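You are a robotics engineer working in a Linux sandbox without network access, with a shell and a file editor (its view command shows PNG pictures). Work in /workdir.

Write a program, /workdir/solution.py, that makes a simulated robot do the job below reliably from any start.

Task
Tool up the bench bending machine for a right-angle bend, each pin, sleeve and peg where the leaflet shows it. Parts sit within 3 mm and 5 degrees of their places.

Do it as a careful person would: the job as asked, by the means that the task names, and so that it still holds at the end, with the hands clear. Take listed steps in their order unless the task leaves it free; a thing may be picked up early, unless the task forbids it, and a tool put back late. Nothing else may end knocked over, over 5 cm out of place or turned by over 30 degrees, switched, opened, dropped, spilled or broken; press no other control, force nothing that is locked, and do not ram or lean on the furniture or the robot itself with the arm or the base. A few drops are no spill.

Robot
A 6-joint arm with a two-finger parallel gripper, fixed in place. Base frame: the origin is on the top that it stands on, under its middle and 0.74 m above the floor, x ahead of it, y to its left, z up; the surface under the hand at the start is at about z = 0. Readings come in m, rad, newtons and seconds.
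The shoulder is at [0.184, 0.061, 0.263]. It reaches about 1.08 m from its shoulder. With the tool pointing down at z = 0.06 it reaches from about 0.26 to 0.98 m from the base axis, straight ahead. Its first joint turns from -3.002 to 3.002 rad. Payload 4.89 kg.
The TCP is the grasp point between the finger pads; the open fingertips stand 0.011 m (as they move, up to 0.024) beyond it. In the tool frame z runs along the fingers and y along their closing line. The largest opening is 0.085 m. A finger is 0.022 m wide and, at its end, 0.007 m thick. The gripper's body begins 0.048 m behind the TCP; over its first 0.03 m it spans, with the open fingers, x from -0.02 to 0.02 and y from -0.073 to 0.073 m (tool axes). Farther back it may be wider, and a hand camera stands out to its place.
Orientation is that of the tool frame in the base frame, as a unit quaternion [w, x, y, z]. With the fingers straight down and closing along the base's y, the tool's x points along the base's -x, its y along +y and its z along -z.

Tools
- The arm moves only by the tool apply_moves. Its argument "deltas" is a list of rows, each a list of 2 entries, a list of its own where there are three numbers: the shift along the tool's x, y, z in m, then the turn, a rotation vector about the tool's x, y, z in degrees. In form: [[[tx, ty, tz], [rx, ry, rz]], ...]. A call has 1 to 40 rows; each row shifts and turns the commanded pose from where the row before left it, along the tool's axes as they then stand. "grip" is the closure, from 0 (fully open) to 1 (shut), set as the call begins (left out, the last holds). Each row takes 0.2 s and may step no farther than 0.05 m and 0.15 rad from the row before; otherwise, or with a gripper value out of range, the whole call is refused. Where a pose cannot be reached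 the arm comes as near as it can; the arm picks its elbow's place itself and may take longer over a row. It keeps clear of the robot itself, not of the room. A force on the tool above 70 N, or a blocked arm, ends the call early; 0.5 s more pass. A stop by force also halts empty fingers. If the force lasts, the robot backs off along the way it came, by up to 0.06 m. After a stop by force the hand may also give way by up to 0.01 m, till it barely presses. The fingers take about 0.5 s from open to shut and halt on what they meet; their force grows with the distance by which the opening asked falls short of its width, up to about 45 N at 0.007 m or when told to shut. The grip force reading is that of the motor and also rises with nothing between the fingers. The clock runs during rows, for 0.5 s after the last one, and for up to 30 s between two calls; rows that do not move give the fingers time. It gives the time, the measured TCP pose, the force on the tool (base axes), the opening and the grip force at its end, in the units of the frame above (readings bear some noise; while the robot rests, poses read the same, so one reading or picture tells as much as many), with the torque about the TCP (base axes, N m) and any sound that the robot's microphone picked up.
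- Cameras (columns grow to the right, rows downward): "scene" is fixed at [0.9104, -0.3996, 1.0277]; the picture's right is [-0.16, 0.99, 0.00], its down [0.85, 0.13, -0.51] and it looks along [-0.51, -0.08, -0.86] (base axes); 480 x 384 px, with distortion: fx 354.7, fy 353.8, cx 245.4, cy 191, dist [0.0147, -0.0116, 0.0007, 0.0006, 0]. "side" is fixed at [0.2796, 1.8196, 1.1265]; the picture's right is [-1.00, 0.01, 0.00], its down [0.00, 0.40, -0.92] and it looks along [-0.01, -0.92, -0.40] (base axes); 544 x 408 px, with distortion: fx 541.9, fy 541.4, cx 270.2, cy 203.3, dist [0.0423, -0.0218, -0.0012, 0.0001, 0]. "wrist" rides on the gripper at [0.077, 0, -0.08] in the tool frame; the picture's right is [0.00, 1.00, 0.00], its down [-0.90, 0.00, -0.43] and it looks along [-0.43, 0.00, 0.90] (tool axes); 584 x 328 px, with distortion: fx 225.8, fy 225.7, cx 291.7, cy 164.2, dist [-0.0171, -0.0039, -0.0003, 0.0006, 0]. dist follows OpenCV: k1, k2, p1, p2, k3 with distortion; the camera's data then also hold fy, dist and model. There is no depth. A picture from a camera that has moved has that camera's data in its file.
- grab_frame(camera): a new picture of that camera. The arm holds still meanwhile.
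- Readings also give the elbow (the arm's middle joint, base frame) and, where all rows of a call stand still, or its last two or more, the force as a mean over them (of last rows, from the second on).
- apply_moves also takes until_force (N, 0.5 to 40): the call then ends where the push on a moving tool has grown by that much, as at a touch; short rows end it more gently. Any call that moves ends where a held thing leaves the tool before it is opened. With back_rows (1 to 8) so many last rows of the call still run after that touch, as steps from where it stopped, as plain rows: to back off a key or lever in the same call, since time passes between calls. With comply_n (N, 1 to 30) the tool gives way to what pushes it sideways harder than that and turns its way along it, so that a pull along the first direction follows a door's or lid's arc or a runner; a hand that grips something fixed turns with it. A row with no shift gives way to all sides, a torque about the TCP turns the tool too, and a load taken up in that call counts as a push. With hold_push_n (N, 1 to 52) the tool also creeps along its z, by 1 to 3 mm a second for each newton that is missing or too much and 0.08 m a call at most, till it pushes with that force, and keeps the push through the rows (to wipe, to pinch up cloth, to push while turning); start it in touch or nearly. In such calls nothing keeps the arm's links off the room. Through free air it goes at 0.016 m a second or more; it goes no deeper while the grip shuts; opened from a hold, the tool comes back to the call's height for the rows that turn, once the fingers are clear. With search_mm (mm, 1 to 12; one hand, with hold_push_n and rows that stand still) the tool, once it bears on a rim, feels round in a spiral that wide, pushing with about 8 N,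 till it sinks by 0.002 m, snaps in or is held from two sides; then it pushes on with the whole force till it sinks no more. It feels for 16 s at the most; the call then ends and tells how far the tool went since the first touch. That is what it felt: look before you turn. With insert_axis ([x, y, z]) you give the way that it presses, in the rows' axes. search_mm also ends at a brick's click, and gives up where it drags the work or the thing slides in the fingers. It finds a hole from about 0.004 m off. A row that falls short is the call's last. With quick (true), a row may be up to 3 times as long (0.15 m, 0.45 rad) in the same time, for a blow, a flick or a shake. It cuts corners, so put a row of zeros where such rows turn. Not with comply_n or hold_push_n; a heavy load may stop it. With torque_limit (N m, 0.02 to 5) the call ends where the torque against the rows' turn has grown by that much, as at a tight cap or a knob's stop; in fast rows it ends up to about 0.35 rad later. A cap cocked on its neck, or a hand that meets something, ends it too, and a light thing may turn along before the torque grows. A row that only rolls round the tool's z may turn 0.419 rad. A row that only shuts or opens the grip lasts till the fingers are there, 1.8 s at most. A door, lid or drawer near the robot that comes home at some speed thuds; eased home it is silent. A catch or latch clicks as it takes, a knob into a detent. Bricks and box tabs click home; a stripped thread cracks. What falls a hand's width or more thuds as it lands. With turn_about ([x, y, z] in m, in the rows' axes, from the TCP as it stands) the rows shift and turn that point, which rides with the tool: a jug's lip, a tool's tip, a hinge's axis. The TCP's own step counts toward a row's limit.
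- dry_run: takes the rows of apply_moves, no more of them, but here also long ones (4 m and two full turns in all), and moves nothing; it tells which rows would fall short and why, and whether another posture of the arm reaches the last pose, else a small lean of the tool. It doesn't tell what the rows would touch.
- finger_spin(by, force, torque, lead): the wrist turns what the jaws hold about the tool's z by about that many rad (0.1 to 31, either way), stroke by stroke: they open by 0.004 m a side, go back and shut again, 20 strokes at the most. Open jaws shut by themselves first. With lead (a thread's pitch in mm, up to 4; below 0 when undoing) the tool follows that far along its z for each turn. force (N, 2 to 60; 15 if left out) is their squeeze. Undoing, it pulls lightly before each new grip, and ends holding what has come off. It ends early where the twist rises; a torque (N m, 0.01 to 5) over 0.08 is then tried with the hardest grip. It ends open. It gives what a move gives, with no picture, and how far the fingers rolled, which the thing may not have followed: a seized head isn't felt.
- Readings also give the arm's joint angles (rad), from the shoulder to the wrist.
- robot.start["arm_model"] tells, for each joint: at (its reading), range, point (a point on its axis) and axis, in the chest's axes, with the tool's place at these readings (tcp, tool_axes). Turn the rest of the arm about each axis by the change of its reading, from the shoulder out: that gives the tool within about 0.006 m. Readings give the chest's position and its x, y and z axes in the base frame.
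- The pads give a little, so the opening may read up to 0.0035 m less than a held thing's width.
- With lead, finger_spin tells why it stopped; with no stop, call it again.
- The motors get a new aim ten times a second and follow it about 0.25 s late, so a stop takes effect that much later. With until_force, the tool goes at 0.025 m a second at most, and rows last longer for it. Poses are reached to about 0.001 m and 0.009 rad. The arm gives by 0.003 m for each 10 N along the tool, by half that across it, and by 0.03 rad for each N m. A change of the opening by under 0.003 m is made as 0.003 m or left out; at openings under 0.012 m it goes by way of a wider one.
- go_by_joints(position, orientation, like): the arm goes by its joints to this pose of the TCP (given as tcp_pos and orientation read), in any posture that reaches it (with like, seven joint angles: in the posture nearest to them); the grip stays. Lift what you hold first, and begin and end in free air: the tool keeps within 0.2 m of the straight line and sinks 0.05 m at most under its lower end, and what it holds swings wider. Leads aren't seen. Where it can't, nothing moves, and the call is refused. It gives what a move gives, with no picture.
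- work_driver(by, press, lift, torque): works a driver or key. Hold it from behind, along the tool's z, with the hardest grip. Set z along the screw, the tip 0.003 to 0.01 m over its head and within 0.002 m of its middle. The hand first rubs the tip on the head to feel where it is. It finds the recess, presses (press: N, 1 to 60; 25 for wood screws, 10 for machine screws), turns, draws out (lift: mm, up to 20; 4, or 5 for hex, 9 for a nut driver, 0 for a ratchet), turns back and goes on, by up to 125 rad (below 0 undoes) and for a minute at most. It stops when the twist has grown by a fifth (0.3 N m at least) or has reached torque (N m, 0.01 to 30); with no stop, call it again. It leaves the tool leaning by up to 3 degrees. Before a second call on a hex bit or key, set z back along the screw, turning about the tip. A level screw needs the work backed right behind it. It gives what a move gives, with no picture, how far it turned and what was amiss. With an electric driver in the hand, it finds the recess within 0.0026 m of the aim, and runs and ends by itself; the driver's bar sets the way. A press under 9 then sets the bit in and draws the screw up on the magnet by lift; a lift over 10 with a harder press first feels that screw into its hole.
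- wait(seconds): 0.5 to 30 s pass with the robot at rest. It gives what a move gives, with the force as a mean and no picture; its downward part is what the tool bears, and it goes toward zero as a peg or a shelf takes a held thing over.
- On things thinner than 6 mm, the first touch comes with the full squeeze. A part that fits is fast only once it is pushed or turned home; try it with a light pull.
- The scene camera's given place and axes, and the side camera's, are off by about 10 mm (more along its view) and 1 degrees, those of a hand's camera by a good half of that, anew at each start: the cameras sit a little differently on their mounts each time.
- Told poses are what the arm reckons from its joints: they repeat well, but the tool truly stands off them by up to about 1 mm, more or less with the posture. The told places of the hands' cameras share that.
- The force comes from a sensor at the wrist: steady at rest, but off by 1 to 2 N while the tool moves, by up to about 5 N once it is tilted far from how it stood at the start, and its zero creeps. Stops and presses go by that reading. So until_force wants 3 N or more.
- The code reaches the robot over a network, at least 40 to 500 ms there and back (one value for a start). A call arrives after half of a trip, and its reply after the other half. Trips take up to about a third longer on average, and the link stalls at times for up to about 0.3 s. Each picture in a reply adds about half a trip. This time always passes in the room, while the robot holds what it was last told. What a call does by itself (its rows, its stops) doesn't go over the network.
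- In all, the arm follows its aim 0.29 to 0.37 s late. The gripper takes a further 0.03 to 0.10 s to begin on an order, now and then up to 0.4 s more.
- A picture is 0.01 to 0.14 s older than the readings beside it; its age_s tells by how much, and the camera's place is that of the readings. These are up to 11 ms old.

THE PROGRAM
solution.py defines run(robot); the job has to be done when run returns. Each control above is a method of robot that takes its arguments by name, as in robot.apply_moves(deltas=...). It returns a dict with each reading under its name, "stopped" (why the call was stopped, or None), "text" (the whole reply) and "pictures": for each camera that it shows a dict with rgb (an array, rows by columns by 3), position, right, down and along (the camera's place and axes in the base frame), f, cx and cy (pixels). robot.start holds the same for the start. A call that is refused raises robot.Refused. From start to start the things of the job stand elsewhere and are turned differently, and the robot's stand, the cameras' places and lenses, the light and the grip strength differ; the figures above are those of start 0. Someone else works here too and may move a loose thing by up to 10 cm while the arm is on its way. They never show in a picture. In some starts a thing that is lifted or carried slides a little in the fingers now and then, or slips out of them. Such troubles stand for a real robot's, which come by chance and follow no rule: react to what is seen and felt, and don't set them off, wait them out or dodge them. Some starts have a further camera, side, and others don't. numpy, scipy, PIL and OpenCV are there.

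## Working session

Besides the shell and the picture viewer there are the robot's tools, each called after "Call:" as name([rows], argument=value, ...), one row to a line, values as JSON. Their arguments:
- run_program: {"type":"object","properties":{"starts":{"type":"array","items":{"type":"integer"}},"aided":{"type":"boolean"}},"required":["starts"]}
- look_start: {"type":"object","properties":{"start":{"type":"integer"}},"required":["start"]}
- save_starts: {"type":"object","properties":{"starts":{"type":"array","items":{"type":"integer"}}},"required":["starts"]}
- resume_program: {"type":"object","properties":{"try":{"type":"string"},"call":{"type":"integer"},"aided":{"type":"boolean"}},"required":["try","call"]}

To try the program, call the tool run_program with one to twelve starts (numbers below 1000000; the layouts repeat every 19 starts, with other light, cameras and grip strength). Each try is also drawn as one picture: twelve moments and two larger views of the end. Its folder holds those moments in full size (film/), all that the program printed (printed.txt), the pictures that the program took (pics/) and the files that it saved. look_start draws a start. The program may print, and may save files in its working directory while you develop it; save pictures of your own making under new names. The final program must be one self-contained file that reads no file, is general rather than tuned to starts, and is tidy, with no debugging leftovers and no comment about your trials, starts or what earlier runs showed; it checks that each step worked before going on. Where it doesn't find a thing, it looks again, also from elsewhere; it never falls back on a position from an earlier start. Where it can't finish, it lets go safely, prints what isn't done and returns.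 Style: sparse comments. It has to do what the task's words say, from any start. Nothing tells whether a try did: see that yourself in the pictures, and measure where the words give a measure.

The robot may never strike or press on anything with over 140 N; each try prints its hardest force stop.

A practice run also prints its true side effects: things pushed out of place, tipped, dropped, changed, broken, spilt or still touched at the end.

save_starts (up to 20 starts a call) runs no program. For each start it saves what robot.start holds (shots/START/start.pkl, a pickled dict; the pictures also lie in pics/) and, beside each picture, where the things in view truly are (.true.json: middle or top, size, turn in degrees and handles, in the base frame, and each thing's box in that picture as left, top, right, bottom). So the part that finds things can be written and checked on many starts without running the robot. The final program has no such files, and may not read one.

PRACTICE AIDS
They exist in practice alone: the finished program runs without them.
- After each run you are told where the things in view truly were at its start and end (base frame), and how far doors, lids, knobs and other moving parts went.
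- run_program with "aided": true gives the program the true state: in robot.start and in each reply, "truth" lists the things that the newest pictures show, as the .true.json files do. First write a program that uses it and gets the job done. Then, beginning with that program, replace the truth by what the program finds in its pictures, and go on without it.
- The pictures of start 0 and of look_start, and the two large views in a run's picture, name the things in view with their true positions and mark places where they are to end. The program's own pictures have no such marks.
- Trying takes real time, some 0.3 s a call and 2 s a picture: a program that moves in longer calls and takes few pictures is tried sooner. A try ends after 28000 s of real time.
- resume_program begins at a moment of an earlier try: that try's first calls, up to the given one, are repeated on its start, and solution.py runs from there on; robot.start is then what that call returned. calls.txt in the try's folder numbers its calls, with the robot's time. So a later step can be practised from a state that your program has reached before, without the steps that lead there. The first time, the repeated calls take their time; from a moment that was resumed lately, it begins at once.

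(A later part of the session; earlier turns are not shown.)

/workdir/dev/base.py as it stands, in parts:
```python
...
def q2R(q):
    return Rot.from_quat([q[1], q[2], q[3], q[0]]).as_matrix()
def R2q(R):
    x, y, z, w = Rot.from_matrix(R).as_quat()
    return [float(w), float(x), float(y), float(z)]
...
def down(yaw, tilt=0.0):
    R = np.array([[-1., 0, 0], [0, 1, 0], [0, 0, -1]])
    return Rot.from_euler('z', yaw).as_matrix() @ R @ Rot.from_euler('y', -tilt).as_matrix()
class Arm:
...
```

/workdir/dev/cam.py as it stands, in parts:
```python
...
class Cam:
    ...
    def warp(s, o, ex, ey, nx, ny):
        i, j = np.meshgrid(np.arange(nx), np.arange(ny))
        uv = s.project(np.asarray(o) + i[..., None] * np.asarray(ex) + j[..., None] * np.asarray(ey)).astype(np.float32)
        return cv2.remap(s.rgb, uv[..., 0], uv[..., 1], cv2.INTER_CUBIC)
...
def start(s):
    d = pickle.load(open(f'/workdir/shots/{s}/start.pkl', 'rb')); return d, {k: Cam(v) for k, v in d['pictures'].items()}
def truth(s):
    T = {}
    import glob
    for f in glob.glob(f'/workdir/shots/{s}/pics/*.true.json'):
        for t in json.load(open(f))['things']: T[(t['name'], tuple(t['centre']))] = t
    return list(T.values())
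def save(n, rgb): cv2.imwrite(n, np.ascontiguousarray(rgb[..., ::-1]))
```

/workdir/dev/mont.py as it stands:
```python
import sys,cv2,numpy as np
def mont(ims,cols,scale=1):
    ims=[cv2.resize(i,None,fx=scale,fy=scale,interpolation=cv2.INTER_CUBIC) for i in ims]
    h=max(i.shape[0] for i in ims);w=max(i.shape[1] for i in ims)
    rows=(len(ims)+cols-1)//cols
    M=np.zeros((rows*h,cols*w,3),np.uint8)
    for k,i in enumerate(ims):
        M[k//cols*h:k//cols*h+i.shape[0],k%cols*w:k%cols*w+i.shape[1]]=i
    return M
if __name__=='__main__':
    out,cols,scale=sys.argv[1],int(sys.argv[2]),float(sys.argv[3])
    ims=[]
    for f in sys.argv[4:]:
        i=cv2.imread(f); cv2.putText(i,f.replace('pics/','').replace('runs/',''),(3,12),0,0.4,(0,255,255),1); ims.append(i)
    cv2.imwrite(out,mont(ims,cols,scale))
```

Call:
run_program(starts=[12], aided=true)

```text
start 12: the program ran to its end; ended at 16 s after 24 calls; force stops 0; side effects: none; picture: runs/004_start12/film.png
truly, at the start (base frame, m): hardened pin middle [0.146, 0.76, 0.039], turned 148.0 degrees; large former middle [0.275, 0.134, 0.015], turned -14.0 degrees; hardened pin middle [0.171, 0.601, 0.039], turned 74.0 degrees; bright roller middle [0.279, -0.008, 0.015], turned -109.0 degrees; hardened pin middle [0.312, 0.719, 0.039], turned 17.0 degrees; stop sleeve middle [0.22, 0.068, 0.019], turned -178.0 degrees; angle peg middle [0.418, 0.628, 0.011], turned -171.0 degrees
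truly, at the end (base frame, m): hardened pin middle [0.146, 0.76, 0.039], turned 148.0 degrees; large former middle [0.275, 0.134, 0.015], turned -14.0 degrees; hardened pin middle [0.171, 0.601, 0.039], turned 74.0 degrees; bright roller middle [0.279, -0.008, 0.015], turned -109.0 degrees; hardened pin middle [0.312, 0.719, 0.039], turned 17.0 degrees; stop sleeve middle [0.22, 0.068, 0.019], turned -178.0 degrees; angle peg middle [0.418, 0.628, 0.011], turned -171.0 degrees; leaflet middle [0.497, -0.039, 0.133], turned -103.0 degrees
: 0.0852
grasp_force: 0.1
joint angles: [-0.965, -0.215, 0.0, 2.782, 2.897, 1.279, -0.693]
elbow: [0.014, 0.078, 0.678]
out of reach, approached as far as the arm can: row 1 (row 1: the arm would meet the robot's body; short by 0.016 m and 0.0 rad)
joints allow a turn about the tool's z of: [0.0, -2.269]
chest position: [-0.0001, 0.0, 0.263]
chest axes: [[1.0, 0.0, 0.0], [0.0, 1.0, 0.0], [0.0, 0.0, 1.0]]
{'stopped': None, 'text': "would fall short: row 1, 2, 3, 4, 5, 6 (row 1: the arm would meet the robot's body; short by 0.038 m and 0.0 rad; another posture of the arm reaches the last pose)", 'would fall short': "row 1, 2, 3, 4, 5, 6 (row 1: the arm would meet the robot's body; short by 0.038 m and 0.0 rad; another posture of the arm reaches the last pose)", 'truth': [{'name': 'hardened pin', 'centre': [0.146, 0.76, 0.039], 'size': [0.02, 0.02, 0.078], 'yaw': 148.0, 'tilt': 0, 'foot_top_z': [0.0, 0.078]}, {'name': 'large former', 'centre': [0.275, 0.134, 0.015], 'size': [0.058, 0.058, 0.03], 'yaw': -14.0, 'tilt': 0, 'foot_top_z': [0.0, 0.03]}, {'name': 'hardened pin', 'centre': [0.171, 0.601, 0.039], 'size': [0.02, 0.02, 0.078], 'yaw': 74.0, 'tilt': 0, 'foot_top_z': [0.0, 0.078]}, {'name': 'bright roller', 'centre': [0.279, -0.008,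 0.015], 'size': [0.038, 0.038, 0.03], 'yaw': -109.0, 'tilt': 0, 'foot_top_z': [0.0, 0.03]}, {'name': 'hardened pin', 'centre': [0.312, 0.719, 0.039], 'size': [0.02, 0.02, 0.078], 'yaw': 17.0, 'tilt': 0, 'foot_top_z': [0.0, 0.078]}, {'name': 'stop sleeve', 'centre': [0.22, 0.068, 0.019], 'size': [0.038, 0.038, 0.038], 'yaw': -178.0, 'tilt': 0, 'foot_top_z': [0.0, 0.038]}, {'name': 'angle peg', 'centre': [0.418, 0.628, 0.011], 'size': [0.022, 0.022, 0.048], 'yaw': -171.0, 'tilt': 90, 'foot_top_z': [-0.004, 0.027]}, {'name': 'leaflet', 'centre': [0.497, -0.039, 0.133], 'size': [0.42, 0.193, 0.265], 'yaw': -103.0, 'tilt': 0, 'foot_top_z': [0.0, 0.265]}], 'pictures': {}}
time_s: 15.7
tcp_pos: [0.3933, -0.1242, 0.1617]
orientation: [0.215, 0.109, 0.97, -0.022]
contact_force: [-1.7, 0.2, 0.1]
wrist_torque: [-0.06, -0.2, -0.02]
opening: 0.0852
grasp_force: 0.0
joint angles: [-0.967, -0.215, 0.0, 2.782, 2.897, 1.279, -0.693]
elbow: [0.014, 0.078, 0.678]
out of reach, approached as far as the arm can: row 1 (row 1: the arm would meet the robot's body; short by 0.032 m and 0.0 rad)
joints allow a turn about the tool's z of: [0.0, -2.269]
chest position: [-0.0001, 0.0, 0.263]
chest axes: [[1.0, 0.0, 0.0], [0.0, 1.0, 0.0], [0.0, 0.0, 1.0]]
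```

```bash
cd /workdir; grep -E "^move|out of reach" runs/004_start12/printed.txt | cut -c1-220; python3 dev/mont.py tmp/a.png 3 1 $(ls runs/004_start12/pics/*wrist.png | tail -8)
```

```text
move [0.35 0.3  0.4 ] err [ 0.8 -0.6  0.6] [0.11 0.23 0.  ] [-0.2, 0.7, -0.1] [0.471, -0.225, 0.0, 1.883, 1.656, 1.567, 0.471]
move [0.38 0.1  0.4 ] err [-0.2  0.3  0.1] [ 0.21 -0.15  0.05] [0.5, 0.4, 0.3] [-0.11, -0.452, 0.0, 2.032, 1.581, 1.567, 0.187]
move [ 0.3738 -0.0106  0.2511] err [ 0.5  0.3 -0.4] [ 0.09  0.22 -0.05] [-1.5, 1.4, 0.2] [-0.613, -0.74, 0.0, 2.691, 2.354, 1.412, -0.353]
move [0.4791 0.0883 0.2326] err [-0.2  0.7  0.1] [0.07 0.22 0.06] [-1.8, 0.7, -0.1] [-0.072, -0.143, 0.0, 2.485, 2.772, 1.635, 0.14]
move [ 0.4521 -0.0286  0.2326] err [-0.1 -0.1  0.3] [ 0.35 -0.04  0.25] [-2.1, 1.3, 0.1] [-0.501, -0.305, 0.0, 2.59, 2.704, 1.449, -0.251]
move [ 0.4251 -0.1456  0.2326] err [-0.2 -0.6  0.4] [ 0.35 -0.04  0.25] [-1.5, 1.0, 0.5] [-0.916, -0.335, 0.0, 2.583, 2.588, 1.292, -0.644]
move [ 0.3897 -0.1374  0.1613] err [0.1 0.8 0.5] [ 0.12 -0.12  0.21] [-1.3, 1.2, 0.7] [-1.012, -0.213, 0.0, 2.777, 2.88, 1.264, -0.738]
out of reach, approached as far as the arm can: row 1 (row 1: the arm would meet the robot's body; short by 0.016 m and 0.0 rad)
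out of reach, approached as far as the arm can: row 1 (row 1: the arm would meet the robot's body; short by 0.032 m and 0.0 rad)
```

View /workdir/tmp/a.png

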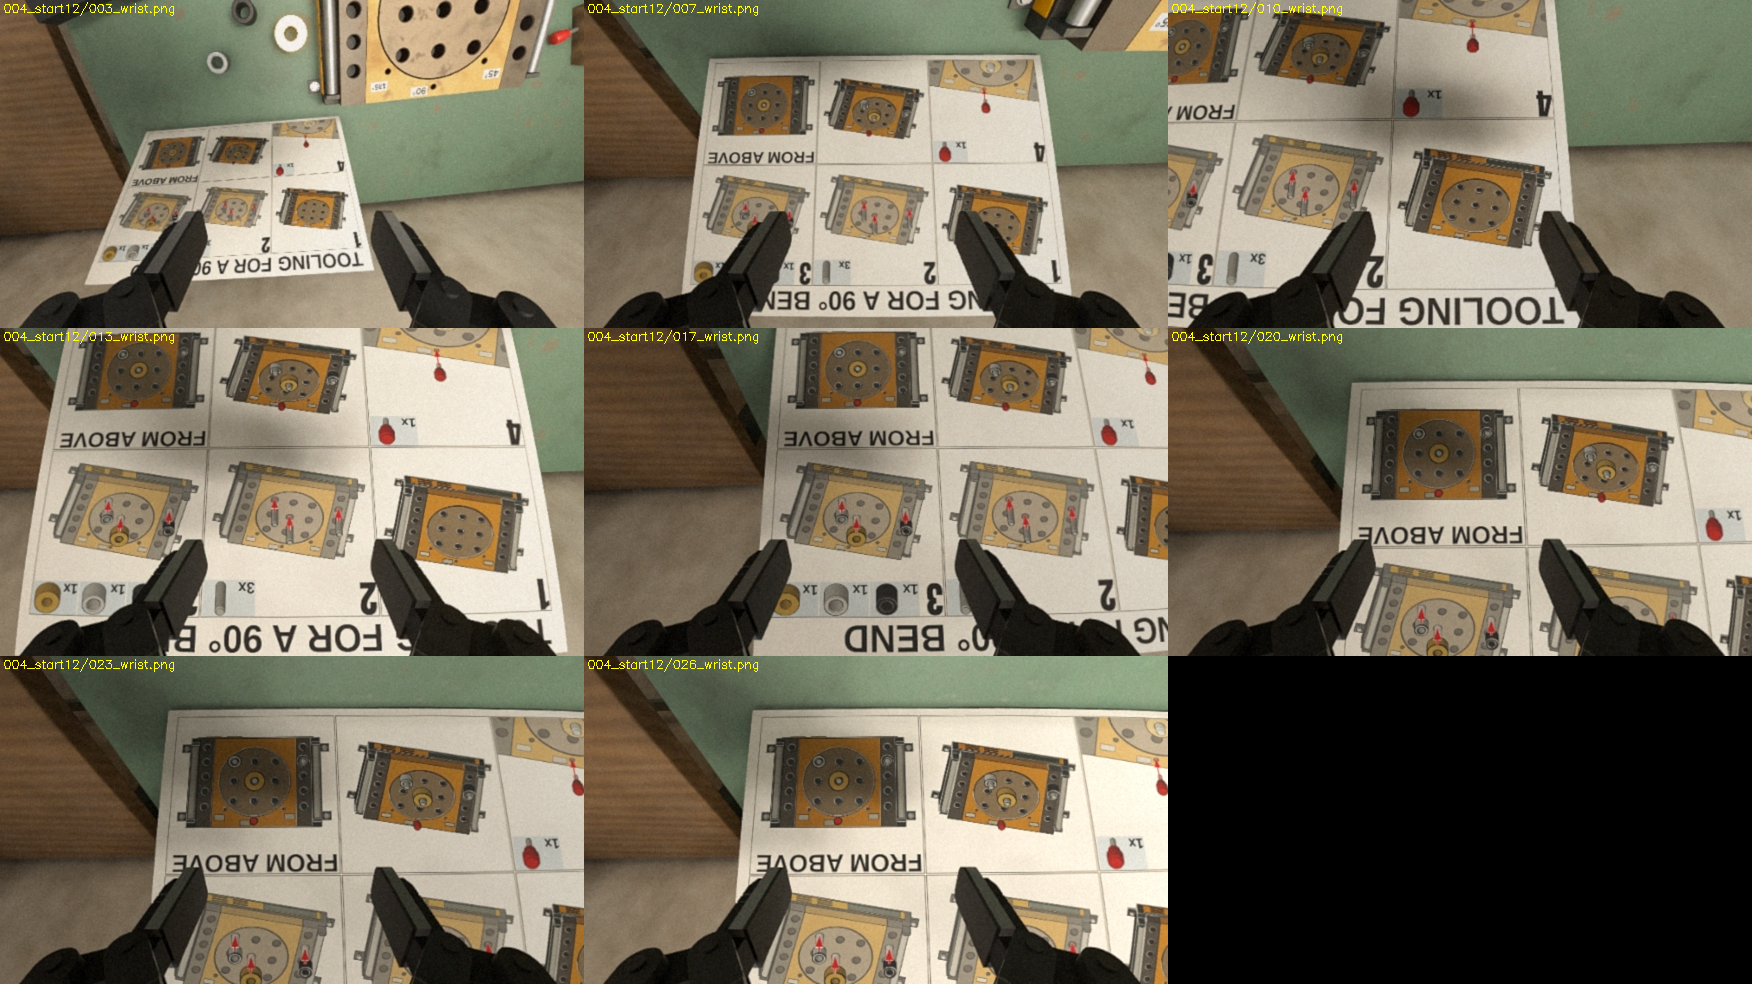

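```bash
cd /workdir; python3 - <<'E'
import cv2,numpy as np
a=cv2.imread('runs/004_start12/pics/020_wrist.png')[60:200,180:540]
b=cv2.imread('runs/004_start12/pics/017_wrist.png')[120:300,170:530]
M=np.vstack([a,b])[::-1,::-1]
cv2.imwrite('tmp/a.png',cv2.resize(M,None,fx=4.5,fy=4.5,interpolation=cv2.INTER_CUBIC))
E
```

```text
(no output)
```

View /workdir/tmp/a.png

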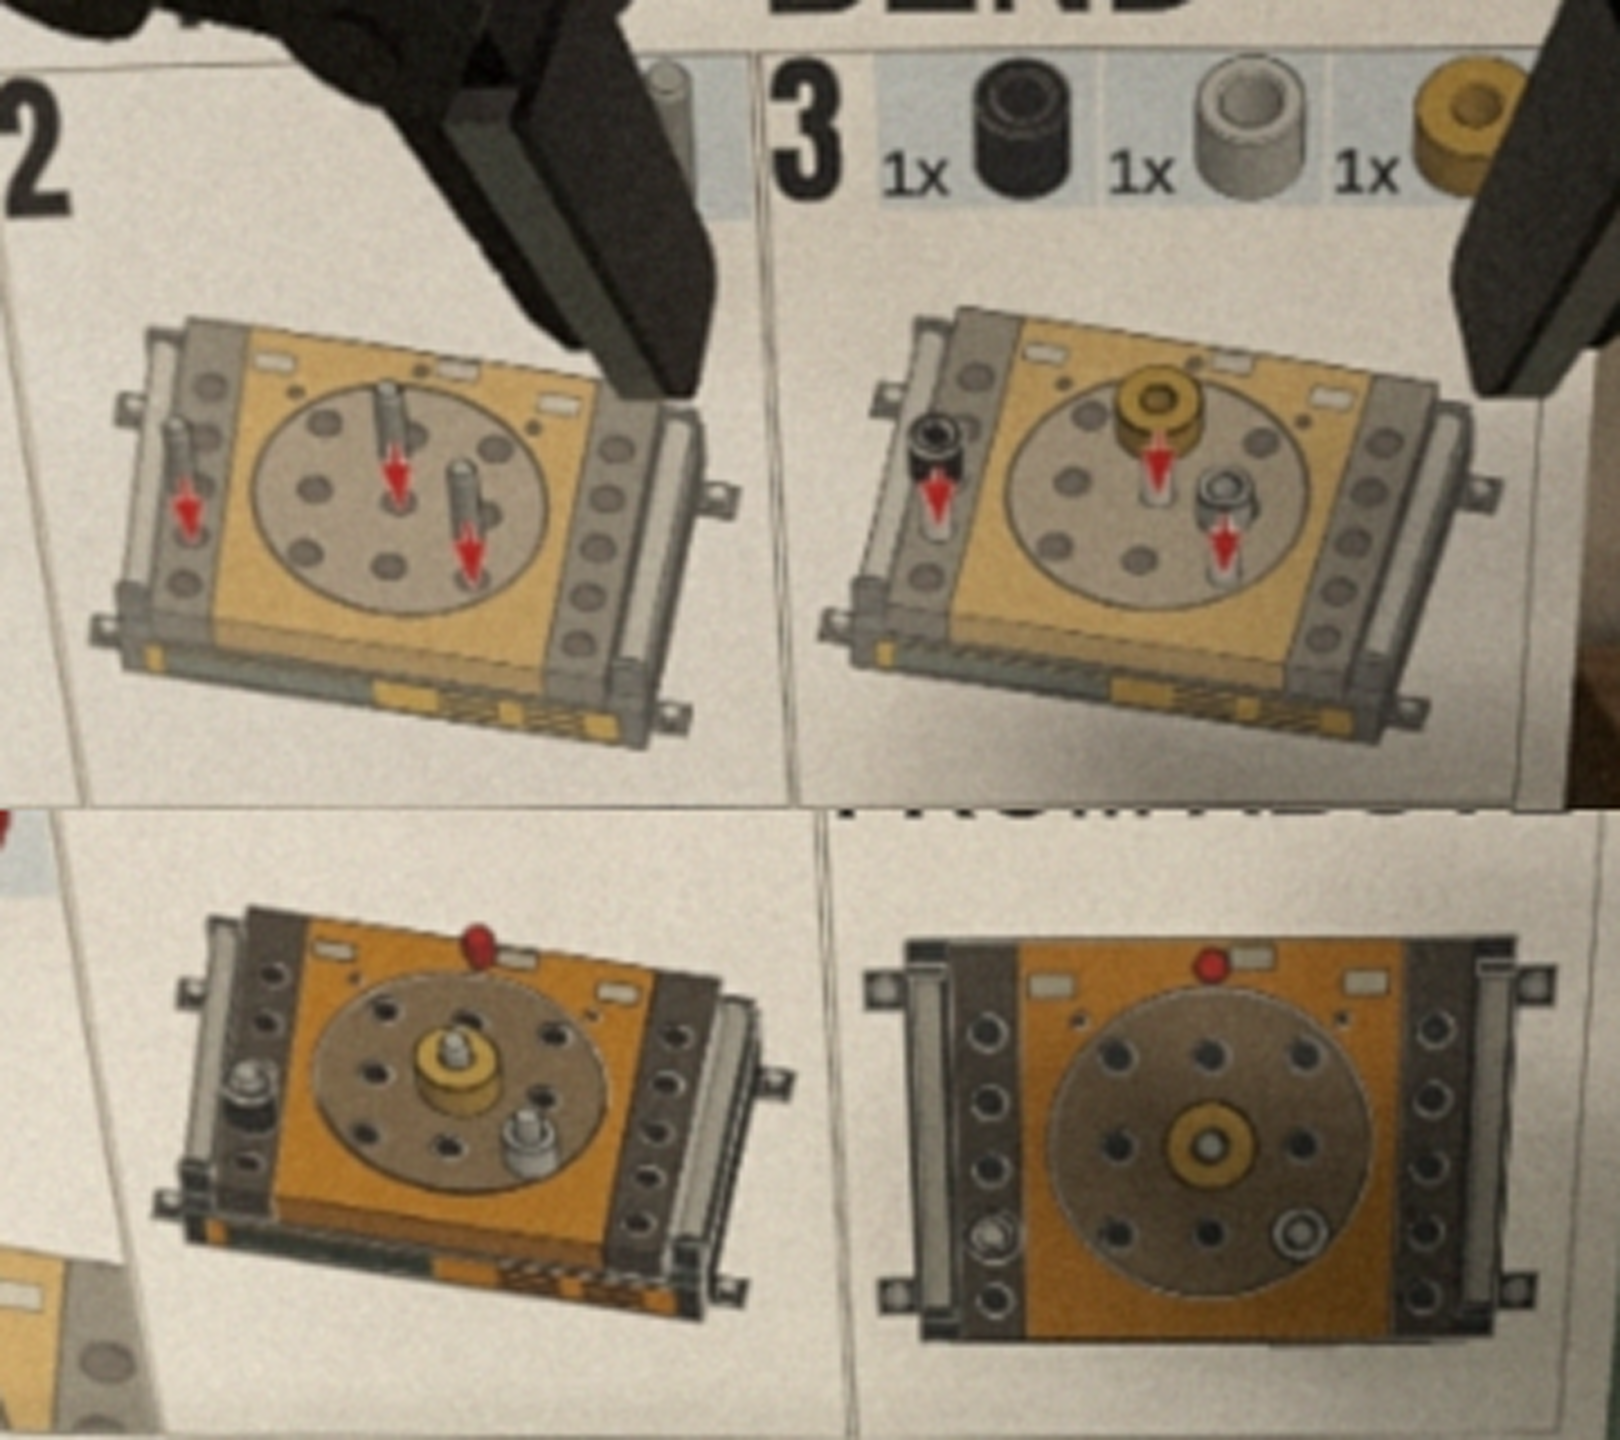

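```bash
cd /workdir; cat > dev/leafs.py <<'E'
import sys; sys.path.insert(0,'dev')
from cam import *
from mont import mont
o=pickle.load(open('runs/004_start12/leaf0.pkl','rb')); c=Cam(o['pictures']['wrist'])
W,H=840,594
src=np.float32([[1072-584,316],[680-584,316],[709-584,56],[1040-584,56]])
ref=cv2.warpPerspective(c.rgb,cv2.getPerspectiveTransform(src,np.float32([[0,0],[W,0],[W,H],[0,H]])),(W,H),flags=cv2.INTER_CUBIC)
save('tmp/leafref.png',ref)
def leafpose(cx,cy,yaw):
    ex=np.array([np.cos(yaw),np.sin(yaw),0]); ey=np.array([-np.sin(yaw),np.cos(yaw),0])
    return ex,ey
d,cams=start(8)
from scipy.optimize import minimize
refs=cv2.GaussianBlur(cv2.resize(ref,(140,99),interpolation=cv2.INTER_AREA).astype(np.float32),(0,0),1.0)
def view(c,q,n=140):
    x,y,yaw,lean,z=q
    ex,ey=leafpose(x,y,yaw); up=ey*np.sin(lean)+np.array([0,0,np.cos(lean)])
    px=0.42/n
    return c.warp(np.array([x,y,z])-ex*(0.21-px/2)+up*(0.297-px/2),ex*px,-up*px,n,int(round(n*0.297/0.42)))
out=[]
for s in range(19):
    d,cams=start(s)
    best=None
    for k in ('scene','side'):
        c=cams[k]
        g=cv2.cvtColor(c.rgb,cv2.COLOR_RGB2GRAY)
        sift=cv2.SIFT_create(contrastThreshold=0.01)
        bestk=None
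        for yaw in np.radians(np.arange(-180,180,15)):
            ex,ey=leafpose(0,0,yaw); up=ey*np.sin(0.45)+np.array([0,0,np.cos(0.45)]); nrm=np.cross(ex,up)
            for off in np.arange(-0.2,0.7,0.08):
                o0=ey*off
                if (c.p-o0)@nrm<0.15: continue
                px=0.006
                im=c.warp(o0-ex*0.8+up*0.40,ex*px,-up*px,267,84).astype(np.float32)
                t=cv2.resize(refs,(70,50),interpolation=cv2.INTER_AREA)
                r=cv2.matchTemplate(im,t,cv2.TM_CCOEFF_NORMED); _,m,_,l=cv2.minMaxLoc(r)
                if bestk is None or m>bestk[0]:
                    P=o0-ex*0.8+up*0.40+ex*px*(l[0]+35)-up*px*(l[1]+49.5)
                    P=c.p+(P-c.p)*(c.p[2]/(c.p[2]-P[2]))
                    bestk=(m,[P[0],P[1],yaw,0.45,0])
        def cost(q):
            v=view(c,q).astype(np.float32); return -cv2.matchTemplate(v,refs,cv2.TM_CCOEFF_NORMED)[0,0]
        q=np.array(bestk[1]); r=minimize(cost,q,method='Nelder-Mead',options=dict(initial_simplex=np.vstack([q,q+np.diag([.02,.02,.08,.05,.02])]),maxfev=600))
        if best is None or r.fun<best[0]: best=(r.fun,r.x,k)
    print(s,best)
    v=view(cams[best[2]],best[1],840)
    im=np.hstack([v[90:320,270:830],v[350:580,550:830]]).copy(); cv2.putText(im,str(s),(3,20),0,0.7,(255,0,0),2)
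    out.append(im)
save('tmp/a.png',mont(out,3,0.78))
E
python3 dev/leafs.py
```

```text
0 (np.float64(-0.46458104252815247), array([-0.15529214, -0.33326501,  2.33696941,  0.4682533 ,  0.00337928]), 'side')
1 (np.float64(-0.7026827335357666), array([-0.24713514, -0.44811757,  2.19619913,  0.548422  ,  0.01031224]), 'scene')
2 (np.float64(-0.6050100326538086), array([-0.12735399, -0.43974711,  2.73998691,  0.52933281,  0.00422976]), 'side')
3 (np.float64(-0.6244205236434937), array([-0.22098832, -0.34114666,  2.4485567 ,  0.52568712,  0.01656806]), 'scene')
4 (np.float64(-0.6721866726875305), array([-0.15307364, -0.43008122,  2.33587725,  0.52342798, -0.00640032]), 'scene')
5 (np.float64(-0.6089284420013428), array([-0.19143021, -0.37150051,  2.28762236,  0.55620821, -0.0167201 ]), 'side')
6 (np.float64(-0.6030789613723755), array([-0.18322359, -0.39031175,  2.08839089,  0.53198077,  0.03258449]), 'scene')
7 (np.float64(-0.6412144303321838), array([-0.27387853, -0.39818709,  2.01785106,  0.50729158, -0.02081855]), 'scene')
8 (np.float64(-0.45927563309669495), array([1.47913274e-01, 3.31918973e-02, 2.92730568e+00, 4.37617199e-01,
       1.58872124e-03]), 'scene')
9 (np.float64(-0.6401048302650452), array([-0.23420938, -0.36519742,  2.51725238,  0.52024324,  0.01567362]), 'side')
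10 (np.float64(-0.6345903277397156), array([ 0.1093118 , -0.32116768, -3.15809119,  0.53155076,  0.00821723]), 'scene')
11 (np.float64(-0.5156914591789246), array([ 0.29399899, -0.69322732, -2.68291115,  0.41936552,  0.08488544]), 'side')
12 (np.float64(-0.6125507950782776), array([ 0.42984708, -0.025959  , -1.80295926,  0.51204464, -0.01404257]), 'scene')
13 (np.float64(-0.4879254400730133), array([ 0.62023072, -0.26317547, -0.9418491 ,  0.27294936,  0.00712299]), 'scene')
14 (np.float64(-0.46986037492752075), array([-3.20535513e-01,  2.11979838e-01,  2.64501778e+00,  5.55161293e-01,
        1.44800497e-03]), 'scene')
15 (np.float64(-0.5309258699417114), array([ 0.15067113, -0.18139386, -3.11810658,  0.41265305, -0.0082755 ]), 'scene')
16 (np.float64(-0.6857379674911499), array([-0.21623543, -0.29781377,  2.69841772,  0.55374071, -0.02053673]), 'scene')
17 (np.float64(-0.6390202641487122), array([-0.16913777, -0.43466052,  2.43109959,  0.5313485 ,  0.00915114]), 'scene')
18 (np.float64(-0.6025760769844055), array([-0.1737354 , -0.3650872 ,  2.11252138,  0.53825493, -0.02559967]), 'scene')
```

View /workdir/tmp/a.png

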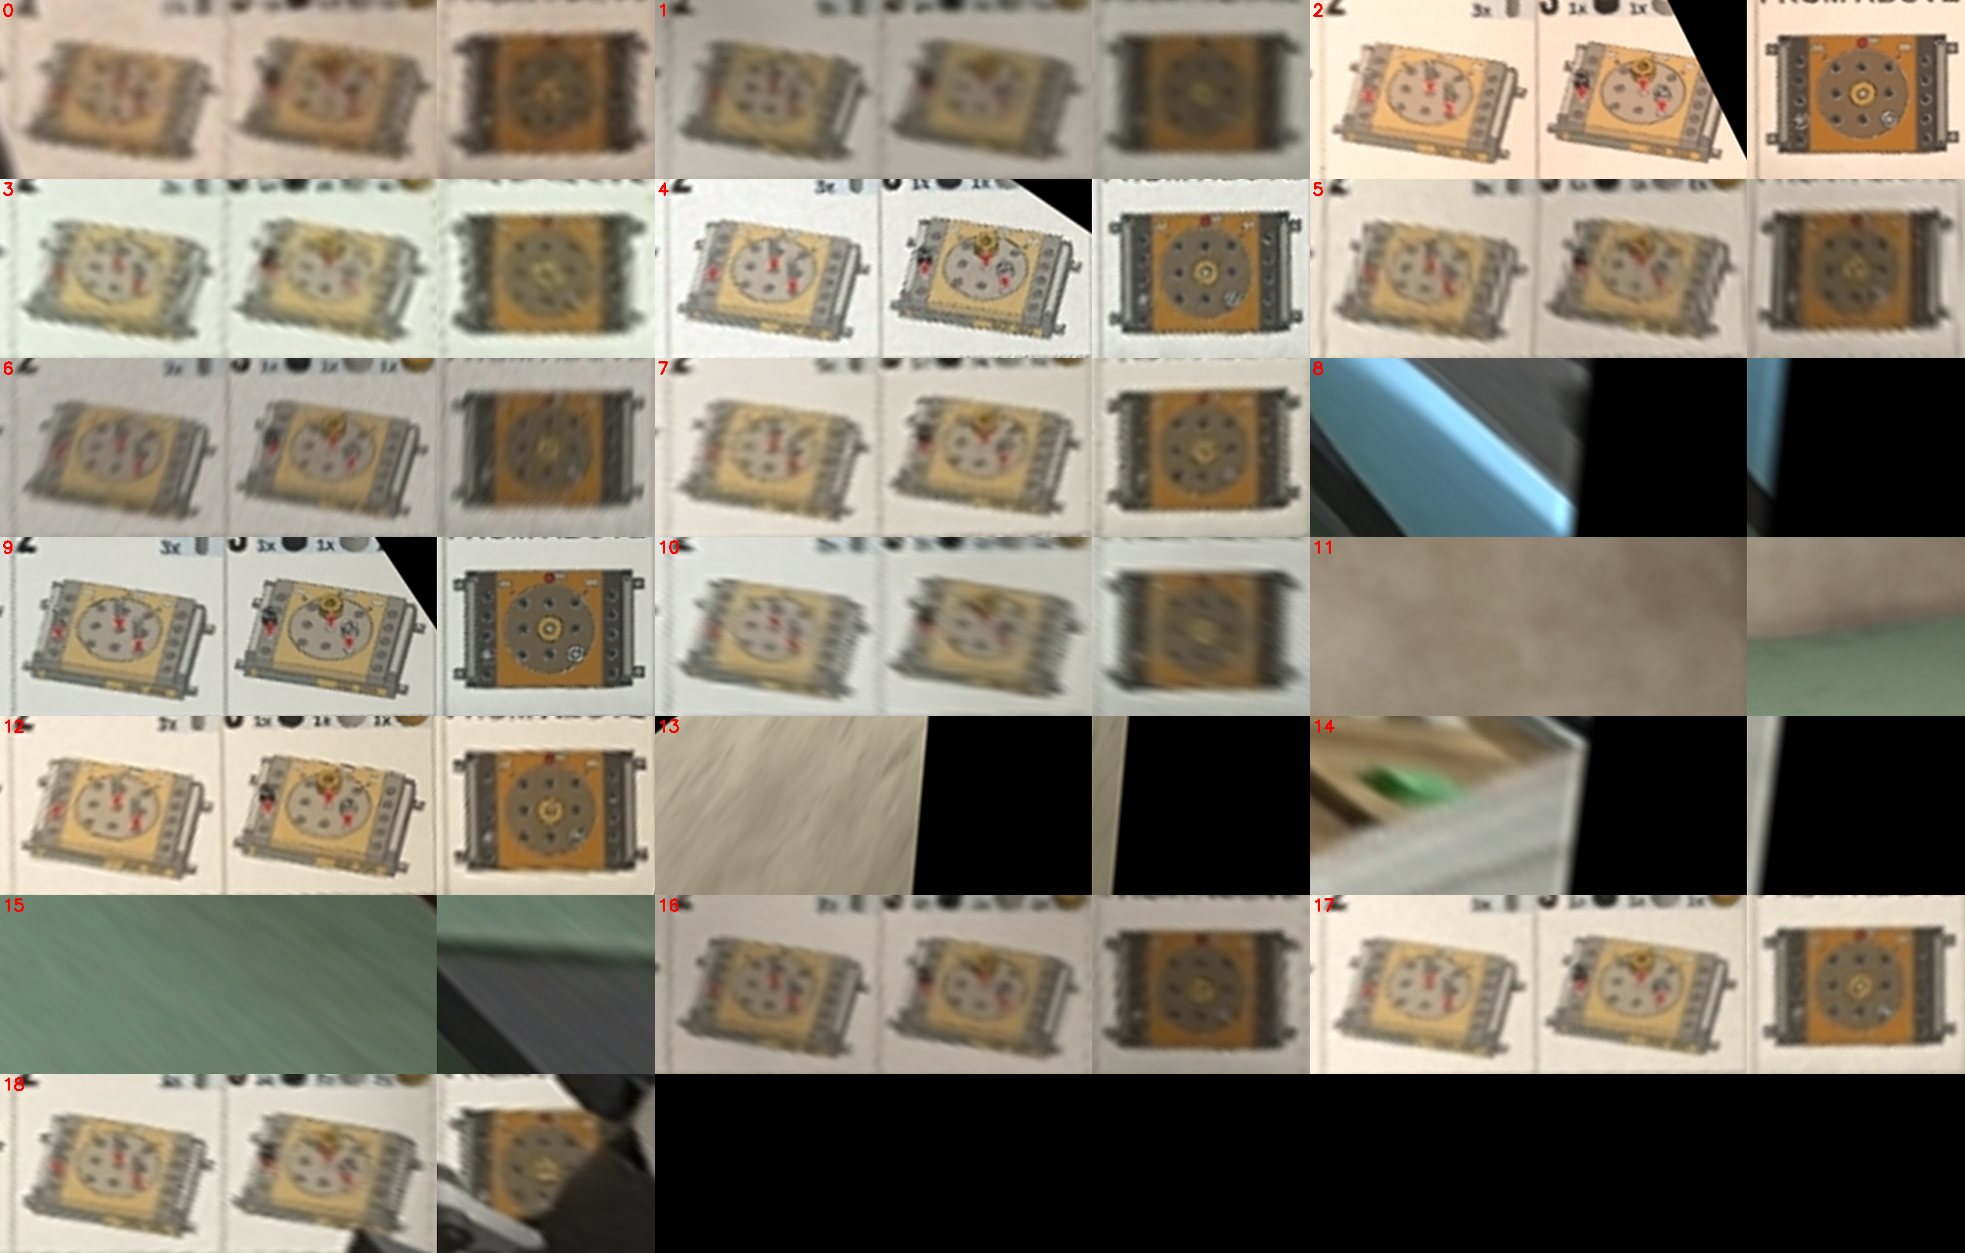

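Call:
save_starts(starts=[19,20,21,22,23,24,25,26,27,28,29,30,31,32,33,34,35,36,37])

```text
shots/19: start.pkl, pics/000_scene.true.json, pics/000_wrist.true.json, pics/000_side.true.json
shots/20: start.pkl, pics/000_scene.true.json, pics/000_wrist.true.json, pics/000_side.true.json
shots/21: start.pkl, pics/000_scene.true.json, pics/000_wrist.true.json, pics/000_side.true.json
shots/22: start.pkl, pics/000_scene.true.json, pics/000_wrist.true.json, pics/000_side.true.json
shots/23: start.pkl, pics/000_scene.true.json, pics/000_wrist.true.json, pics/000_side.true.json
shots/24: start.pkl, pics/000_scene.true.json, pics/000_wrist.true.json, pics/000_side.true.json
shots/25: start.pkl, pics/000_scene.true.json, pics/000_wrist.true.json, pics/000_side.true.json
shots/26: start.pkl, pics/000_scene.true.json, pics/000_wrist.true.json, pics/000_side.true.json
shots/27: start.pkl, pics/000_scene.true.json, pics/000_wrist.true.json, pics/000_side.true.json
shots/28: start.pkl, pics/000_scene.true.json, pics/000_wrist.true.json, pics/000_side.true.json
shots/29: start.pkl, pics/000_scene.true.json, pics/000_wrist.true.json, pics/000_side.true.json
shots/30: start.pkl, pics/000_scene.true.json, pics/000_wrist.true.json, pics/000_side.true.json
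shots/31: start.pkl, pics/000_scene.true.json, pics/000_wrist.true.json, pics/000_side.true.json
shots/32: start.pkl, pics/000_scene.true.json, pics/000_wrist.true.json, pics/000_side.true.json
shots/33: start.pkl, pics/000_scene.true.json, pics/000_wrist.true.json, pics/000_side.true.json
shots/34: start.pkl, pics/000_scene.true.json, pics/000_wrist.true.json, pics/000_side.true.json
shots/35: start.pkl, pics/000_scene.true.json, pics/000_wrist.true.json, pics/000_side.true.json
shots/36: start.pkl, pics/000_scene.true.json, pics/000_wrist.true.json, pics/000_side.true.json
shots/37: start.pkl, pics/000_scene.true.json, pics/000_wrist.true.json, pics/000_side.true.json
```

```bash
cd /workdir; python3 - <<'E'
import sys; sys.path.insert(0,'dev')
from cam import *
for s in range(19):
    for ss in (s,s+19):
        d,c=start(ss); T=truth(ss)
        out=[]
        for n in ('stop sleeve','bright roller','large former'):
            for t in T:
                if t['name']==n:
                    x,y,_=t['centre']; r=np.hypot(x-.06,y)
                    out.append('%s (%.3f,%.3f) j1 %.2f'%(n[:4],x,y,np.arctan2(y,x-.06)-np.arcsin(min(1,.134/r))))
        odd=[(t['name'][-3:],t['tilt'],t['foot_top_z'][0]) for t in T if t['tilt'] or t['foot_top_z'][0]>0]
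        print(ss,'j1 %.2f'%d['joint angles'][0],' | '.join(out),odd,list(c)[2:], np.round(c['scene'].p,2))
E
```

```text
0 j1 -1.11 stop (0.023,-0.245) j1 -2.29 | brig (0.223,-0.156) j1 -1.40 | larg (0.373,-0.248) j1 -1.01 [] ['side'] [ 0.91 -0.4   1.03]
19 j1 -1.71 stop (0.023,-0.245) j1 -2.29 | brig (0.223,-0.156) j1 -1.40 | larg (0.373,-0.248) j1 -1.01 [] ['side'] [0.2  0.77 1.09]
1 j1 -2.01 stop (-0.155,-0.424) j1 -2.33 | brig (0.316,-0.536) j1 -1.35 | larg (-0.018,-0.334) j1 -2.20 [] ['side'] [ 0.82 -0.67  0.94]
20 j1 -1.23 stop (-0.155,-0.424) j1 -2.33 | brig (0.316,-0.536) j1 -1.35 | larg (-0.018,-0.334) j1 -2.20 [] ['side'] [ 0.7  -0.78  1.01]
2 j1 -0.54 stop (0.109,-0.424) j1 -1.78 | brig (0.406,-0.279) j1 -0.98 | larg (-0.031,-0.365) j1 -2.18 [('pin', 0, 0.004), ('peg', 0, 0.006)] ['side'] [-0.47 -0.18  0.86]
21 j1 -1.35 stop (0.109,-0.424) j1 -1.78 | brig (0.406,-0.279) j1 -0.98 | larg (-0.031,-0.365) j1 -2.18 [('pin', 0, 0.004), ('peg', 0, 0.006)] ['side'] [-0.44 -0.22  0.89]
3 j1 -0.59 stop (-0.078,-0.327) j1 -2.36 | brig (-0.021,-0.369) j1 -2.15 | larg (0.284,-0.380) j1 -1.35 [('peg', 0, 0.006)] ['side'] [ 0.86 -0.36  1.01]
22 j1 -1.87 stop (-0.078,-0.327) j1 -2.36 | brig (-0.021,-0.369) j1 -2.15 | larg (0.284,-0.380) j1 -1.35 [('peg', 0, 0.006)] ['side'] [ 1.   -0.36  0.82]
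4 j1 -0.02 stop (0.001,-0.394) j1 -2.06 | brig (0.197,-0.271) j1 -1.56 | larg (0.009,-0.285) j1 -2.23 [('pin', 0, 0.004), ('peg', 180, 0.0)] ['side'] [-0.31  0.23  0.87]
23 j1 -1.46 stop (0.001,-0.394) j1 -2.06 | brig (0.197,-0.271) j1 -1.56 | larg (0.009,-0.285) j1 -2.23 [('pin', 0, 0.004), ('peg', 180, 0.0)] ['side'] [ 0.82 -0.49  0.96]
5 j1 -1.12 stop (-0.080,-0.371) j1 -2.28 | brig (0.106,-0.234) j1 -1.97 | larg (-0.132,-0.297) j1 -2.53 [] ['side'] [ 1.02 -0.45  0.78]
24 j1 -1.26 stop (-0.080,-0.371) j1 -2.28 | brig (0.106,-0.234) j1 -1.97 | larg (-0.132,-0.297) j1 -2.53 [] ['side'] [ 0.96 -0.55  0.84]
6 j1 -1.20 stop (-0.146,-0.264) j1 -2.65 | brig (0.229,-0.346) j1 -1.47 | larg (-0.072,-0.340) j1 -2.32 [('peg', 0, 0.006)] ['side'] [-0.46 -0.06  0.81]
25 j1 -1.02 stop (-0.146,-0.264) j1 -2.65 | brig (0.229,-0.346) j1 -1.47 | larg (-0.072,-0.340) j1 -2.32 [('peg', 0, 0.006)] ['side'] [-0.44 -0.26  0.9 ]
7 j1 -1.85 stop (-0.040,-0.393) j1 -2.16 | brig (0.238,-0.457) j1 -1.48 | larg (-0.148,-0.300) j1 -2.55 [] ['side'] [-0.02  1.05  1.05]
26 j1 -0.24 stop (-0.040,-0.393) j1 -2.16 | brig (0.238,-0.457) j1 -1.48 | larg (-0.148,-0.300) j1 -2.55 [] ['side'] [ 0.89 -0.71  1.01]
8 j1 -1.81 stop (0.006,-0.440) j1 -2.00 | brig (-0.023,-0.240) j1 -2.46 | larg (0.097,-0.290) j1 -1.92 [('pin', 0, 0.004)] ['side'] [ 0.96 -0.35  1.  ]
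27 j1 -0.83 stop (0.006,-0.440) j1 -2.00 | brig (-0.023,-0.240) j1 -2.46 | larg (0.097,-0.290) j1 -1.92 [('pin', 0, 0.004)] ['side'] [-0.37 -0.41  0.93]
9 j1 -0.48 stop (-0.129,-0.381) j1 -2.35 | brig (0.282,-0.262) j1 -1.27 | larg (-0.009,-0.323) j1 -2.20 [] ['side'] [ 1.08 -0.26  0.89]
28 j1 -0.40 stop (-0.129,-0.381) j1 -2.35 | brig (0.282,-0.262) j1 -1.27 | larg (-0.009,-0.323) j1 -2.20 [] ['side'] [ 1.09 -0.22  0.91]
10 j1 -0.14 stop (0.110,-0.230) j1 -1.96 | brig (0.243,-0.199) j1 -1.35 | larg (0.490,0.107) j1 -0.06 [('pin', 90, -0.002), ('peg', 180, 0.0)] ['side'] [ 1.   -0.16  0.86]
29 j1 -1.22 stop (0.110,-0.230) j1 -1.96 | brig (0.243,-0.199) j1 -1.35 | larg (0.490,0.107) j1 -0.06 [('pin', 90, -0.002)] ['side'] [-0.38 -0.44  0.72]
11 j1 -1.46 stop (-0.062,-0.344) j1 -2.29 | brig (0.408,-0.307) j1 -1.02 | larg (0.067,-0.323) j1 -1.98 [('pin', 0, 0.004), ('peg', 3, 0.005)] ['side'] [ 0.97 -0.47  0.85]
30 j1 -0.81 stop (-0.063,-0.344) j1 -2.29 | brig (0.408,-0.307) j1 -1.02 | larg (0.067,-0.323) j1 -1.98 [('pin', 0, 0.004), ('peg', 3, 0.005)] ['side'] [ 0.85 -0.55  0.95]
12 j1 1.01 stop (0.220,0.068) j1 -0.48 | brig (0.279,-0.008) j1 -0.69 | larg (0.275,0.134) j1 0.00 [('peg', 90, -0.004)] ['side'] [ 0.15 -0.46  0.8 ]
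31 j1 0.75 stop (0.220,0.068) j1 -0.48 | brig (0.279,-0.008) j1 -0.69 | larg (0.275,0.134) j1 0.00 [('peg', 90, -0.004)] ['side'] [-0.28  1.04  0.76]
13 j1 -1.94 stop (-0.087,-0.412) j1 -2.22 | brig (0.048,-0.309) j1 -2.06 | larg (0.178,-0.267) j1 -1.63 [('peg', 0, 0.006)] ['side'] [ 0.9  -0.57  0.89]
32 j1 -1.40 stop (-0.087,-0.412) j1 -2.22 | brig (0.048,-0.309) j1 -2.06 | larg (0.178,-0.267) j1 -1.63 [('peg', 0, 0.006)] ['side'] [-0.51  0.41  1.04]
14 j1 -1.79 stop (-0.034,-0.360) j1 -2.19 | brig (-0.161,-0.327) j1 -2.51 | larg (0.299,-0.221) j1 -1.17 [('pin', 0, 0.004)] ['side'] [ 0.86 -0.35  0.97]
33 j1 -1.06 stop (-0.034,-0.360) j1 -2.19 | brig (-0.161,-0.327) j1 -2.51 | larg (0.299,-0.221) j1 -1.17 [('pin', 0, 0.004)] ['side'] [-0.42  0.44  1.12]
15 j1 -1.88 stop (0.100,-0.269) j1 -1.94 | brig (0.036,-0.409) j1 -1.96 | larg (0.369,-0.159) j1 -0.87 [('peg', 0, 0.004)] ['side'] [ 1.   -0.31  0.89]
34 j1 -1.50 stop (0.100,-0.269) j1 -1.94 | brig (0.036,-0.409) j1 -1.96 | larg (0.369,-0.159) j1 -0.87 [('peg', 0, 0.004)] ['side'] [ 1.01 -0.31  0.94]
16 j1 -1.77 stop (-0.027,-0.290) j1 -2.32 | brig (0.041,-0.247) j1 -2.22 | larg (0.288,-0.125) j1 -1.04 [('pin', 0, 0.004)] ['side'] [ 0.93 -0.13  0.91]
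35 j1 -0.90 stop (-0.027,-0.290) j1 -2.32 | brig (0.041,-0.247) j1 -2.22 | larg (0.288,-0.125) j1 -1.04 [('pin', 0, 0.004)] ['side'] [-0.4  -0.31  1.02]
17 j1 -1.65 stop (-0.016,-0.393) j1 -2.10 | brig (-0.119,-0.410) j1 -2.29 | larg (0.027,-0.280) j1 -2.18 [('pin', 0, 0.004), ('peg', 90, -0.002)] ['side'] [-0.42  0.47  1.01]
36 j1 -1.21 stop (-0.016,-0.393) j1 -2.10 | brig (-0.119,-0.410) j1 -2.29 | larg (0.027,-0.280) j1 -2.18 [('pin', 0, 0.004), ('peg', 90, -0.002)] ['side'] [-0.28  0.31  0.7 ]
18 j1 -1.70 stop (0.024,-0.353) j1 -2.06 | brig (-0.067,-0.289) j1 -2.42 | larg (0.161,-0.271) j1 -1.70 [('peg', 90, -0.002)] ['side'] [ 0.61 -0.85  0.99]
37 j1 -1.50 stop (0.024,-0.353) j1 -2.06 | brig (-0.067,-0.289) j1 -2.42 | larg (0.161,-0.271) j1 -1.70 [('peg', 90, -0.002)] ['side'] [ 0.93 -0.52  0.9 ]
```

```bash
cd /workdir; cat > dev/kin.py <<'E'
AXIS = np.array([0.06, 0.0, 0.263])
UPPER, FORE, SIDE, WRIST, HAND = 0.425, 0.392, 0.134, 0.100, 0.242
def Rz(a):
    c, s = np.cos(a), np.sin(a); return np.array([[c, -s, 0], [s, c, 0], [0, 0, 1.]])
def Ry(a):
    c, s = np.cos(a), np.sin(a); return np.array([[c, 0, s], [0, 1, 0], [-s, 0, c]])
def Rx(a):
    c, s = np.cos(a), np.sin(a); return np.array([[1, 0, 0], [0, c, -s], [0, s, c]])
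DOWN = np.diag([-1., 1, -1])
def fk(q):
    A = Rz(q[0]); phi = q[1] + q[2] - q[3]
    e = np.array([UPPER * np.sin(q[1]), 0, UPPER * np.cos(q[1])])
    w1 = e + FORE * np.array([np.sin(q[1] + q[2]), 0, np.cos(q[1] + q[2])])
    w = w1 + np.array([WRIST * np.cos(phi), SIDE, -WRIST * np.sin(phi)])
    R = A @ Ry(phi) @ Rx(np.pi / 2 - q[4]) @ Rz(-q[5]) @ DOWN
    return AXIS + A @ w + HAND * R[:, 2], R
def ik(p, R, flip=False):
    w = p - HAND * R[:, 2] - AXIS
    r = np.hypot(w[0], w[1])
    if r < SIDE + 0.01: return None
    q1 = np.arctan2(w[1], w[0]) - np.arcsin(SIDE / r)
    M = Rz(-q1) @ R @ DOWN
    z = M[:, 2]
    b = np.arcsin(np.clip(-z[1], -1, 1)); phi = np.arctan2(z[0], z[2])
    if flip: b = np.pi - b; phi += np.pi
    N = Rx(-b) @ Ry(-phi) @ M
    q6 = -np.arctan2(N[1, 0], N[0, 0])
    u = np.sqrt(r * r - SIDE ** 2) - WRIST * np.cos(phi); h = w[2] + WRIST * np.sin(phi)
    c = (u * u + h * h - UPPER ** 2 - FORE ** 2) / (2 * UPPER * FORE)
    if abs(c) > 1: return None
    q3 = np.arccos(c)
    q2 = np.arctan2(u, h) - np.arctan2(FORE * np.sin(q3), UPPER + FORE * c)
    q4 = (q2 + q3 - phi + 1.34) % (2 * np.pi) - 1.34
    return np.array([q1, q2, q3, q4, (np.pi / 2 - b + np.pi) % (2 * np.pi) - np.pi, q6])
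def q6of(o):
    return np.delete(np.array(o['joint angles'], float), 2)
E
python3 - <<'E'
import sys; sys.path.insert(0,'dev')
from cam import start
exec(open('dev/base.py').read()); exec(open('dev/kin.py').read())
for s in (0,1,4,12):
    d,_=start(s); p,R=fk(q6of(d)); print(np.round((p-d['tcp_pos'])*1000,1), np.round(Rot.from_matrix(R.T@q2R(d['orientation'])).magnitude(),4), np.round(ik(np.array(d['tcp_pos']),q2R(d['orientation']))-q6of(d),3))
    q=ik(np.array(d['tcp_pos']),q2R(d['orientation']),True)
    if q is not None: print(q, fk(q)[0])
q=np.array([-0.967, -0.215, 2.782, 2.897, 1.279, -0.693]); p,R=fk(q); print(p,R2q(R),'true',[0.3933, -0.1242, 0.1617],[0.215, 0.109, 0.97, -0.022], ik(p,R))
E
cat > dev/x2.py <<'E'
import re
def rows_to(p0, R0, poses):
    out = []
    for p, R in poses:
        out.append([(R0.T @ (p - p0)).tolist(), np.degrees(Rot.from_matrix(R0.T @ R).as_rotvec()).tolist()]); p0, R0 = p, R
    return out
def run(robot):
    a = Arm(robot)
    q0 = q6of(robot.start)
    for r, z in [(0.3, 0.15), (0.45, 0.15), (0.7, 0.15), (0.3, 0.35)]:
        q = ik(np.array([0.06 + r, SIDE, z]), down(0))
        js = np.arange(-1.55, -2.3, -0.025)
        poses = []
        for t in np.linspace(0, 1, 7)[1:]:
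            qq = q.copy(); qq[0] = -1.5; qq[5] = -1.5
            q1 = q0.copy(); q1[0] = max(q0[0], -1.5)
            poses.append(fk(q1 + (qq - q1) * (t - 1 / 6) * 1.2))
        for j in js:
            qq = q.copy(); qq[0] = j; qq[5] = -1.5; poses.append(fk(qq))
        t = robot.dry_run(deltas=rows_to(a.p, a.R, poses))['text']
        m = re.search(r'row (\d+)', t)
        print('arc', r, z, round(js[int(m.group(1)) - 7], 3) if m and int(m.group(1)) > 6 else None, t[t.find('('):][:130])
    for t in robot.start['truth']:
        if t['name'] in ('stop sleeve', 'bright roller', 'large former'):
            for yaw in (0, -1.57):
                p = np.array(t['centre']) + [0, 0, 0.01]
                r = robot.dry_run(deltas=rows_to(a.p, a.R, [(p + [0, 0, 0.2], down(yaw)), (p, down(yaw))]))['text']
                print(t['name'], t['centre'], yaw, r[:200])
E
cat dev/base.py dev/kin.py dev/x2.py > solution.py
```

```text
[ 0.  -0.1  0.1] 0.0011 [-0.001 -0.     0.001  0.    -0.001 -0.001]
[-1.11051658  0.64242115  0.95632489  4.73854684 -1.56990793  2.03107527] [ 0.4228 -0.4296  0.3505]
[ 0.3 -0.2 -0.2] 0.0002 [-0.001 -0.     0.    -0.    -0.    -0.001]
[0.1 0.5 0.3] 0.002 [-0.001 -0.     0.001  0.001 -0.     0.001]
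[-0.02504226  0.67456067  0.89500516  4.71315786 -1.57074625  3.11655044] [0.6211 0.12   0.3532]
[ 0.3 -0.4  0.5] 0.0011 [ 0.001  0.001 -0.     0.    -0.001  0.001]
[ 1.00752685  0.32529338  1.50026145 -1.31879676 -1.57017321 -2.13406666] [0.1679 0.4221 0.3252]
[ 0.39345181 -0.12483189  0.16230452] [0.21549644223669379, 0.10963026114575947, 0.9700552261191686, -0.023137577732526202] true [0.3933, -0.1242, 0.1617] [0.215, 0.109, 0.97, -0.022] [-0.967 -0.215  2.782  2.897  1.279 -0.693]
```

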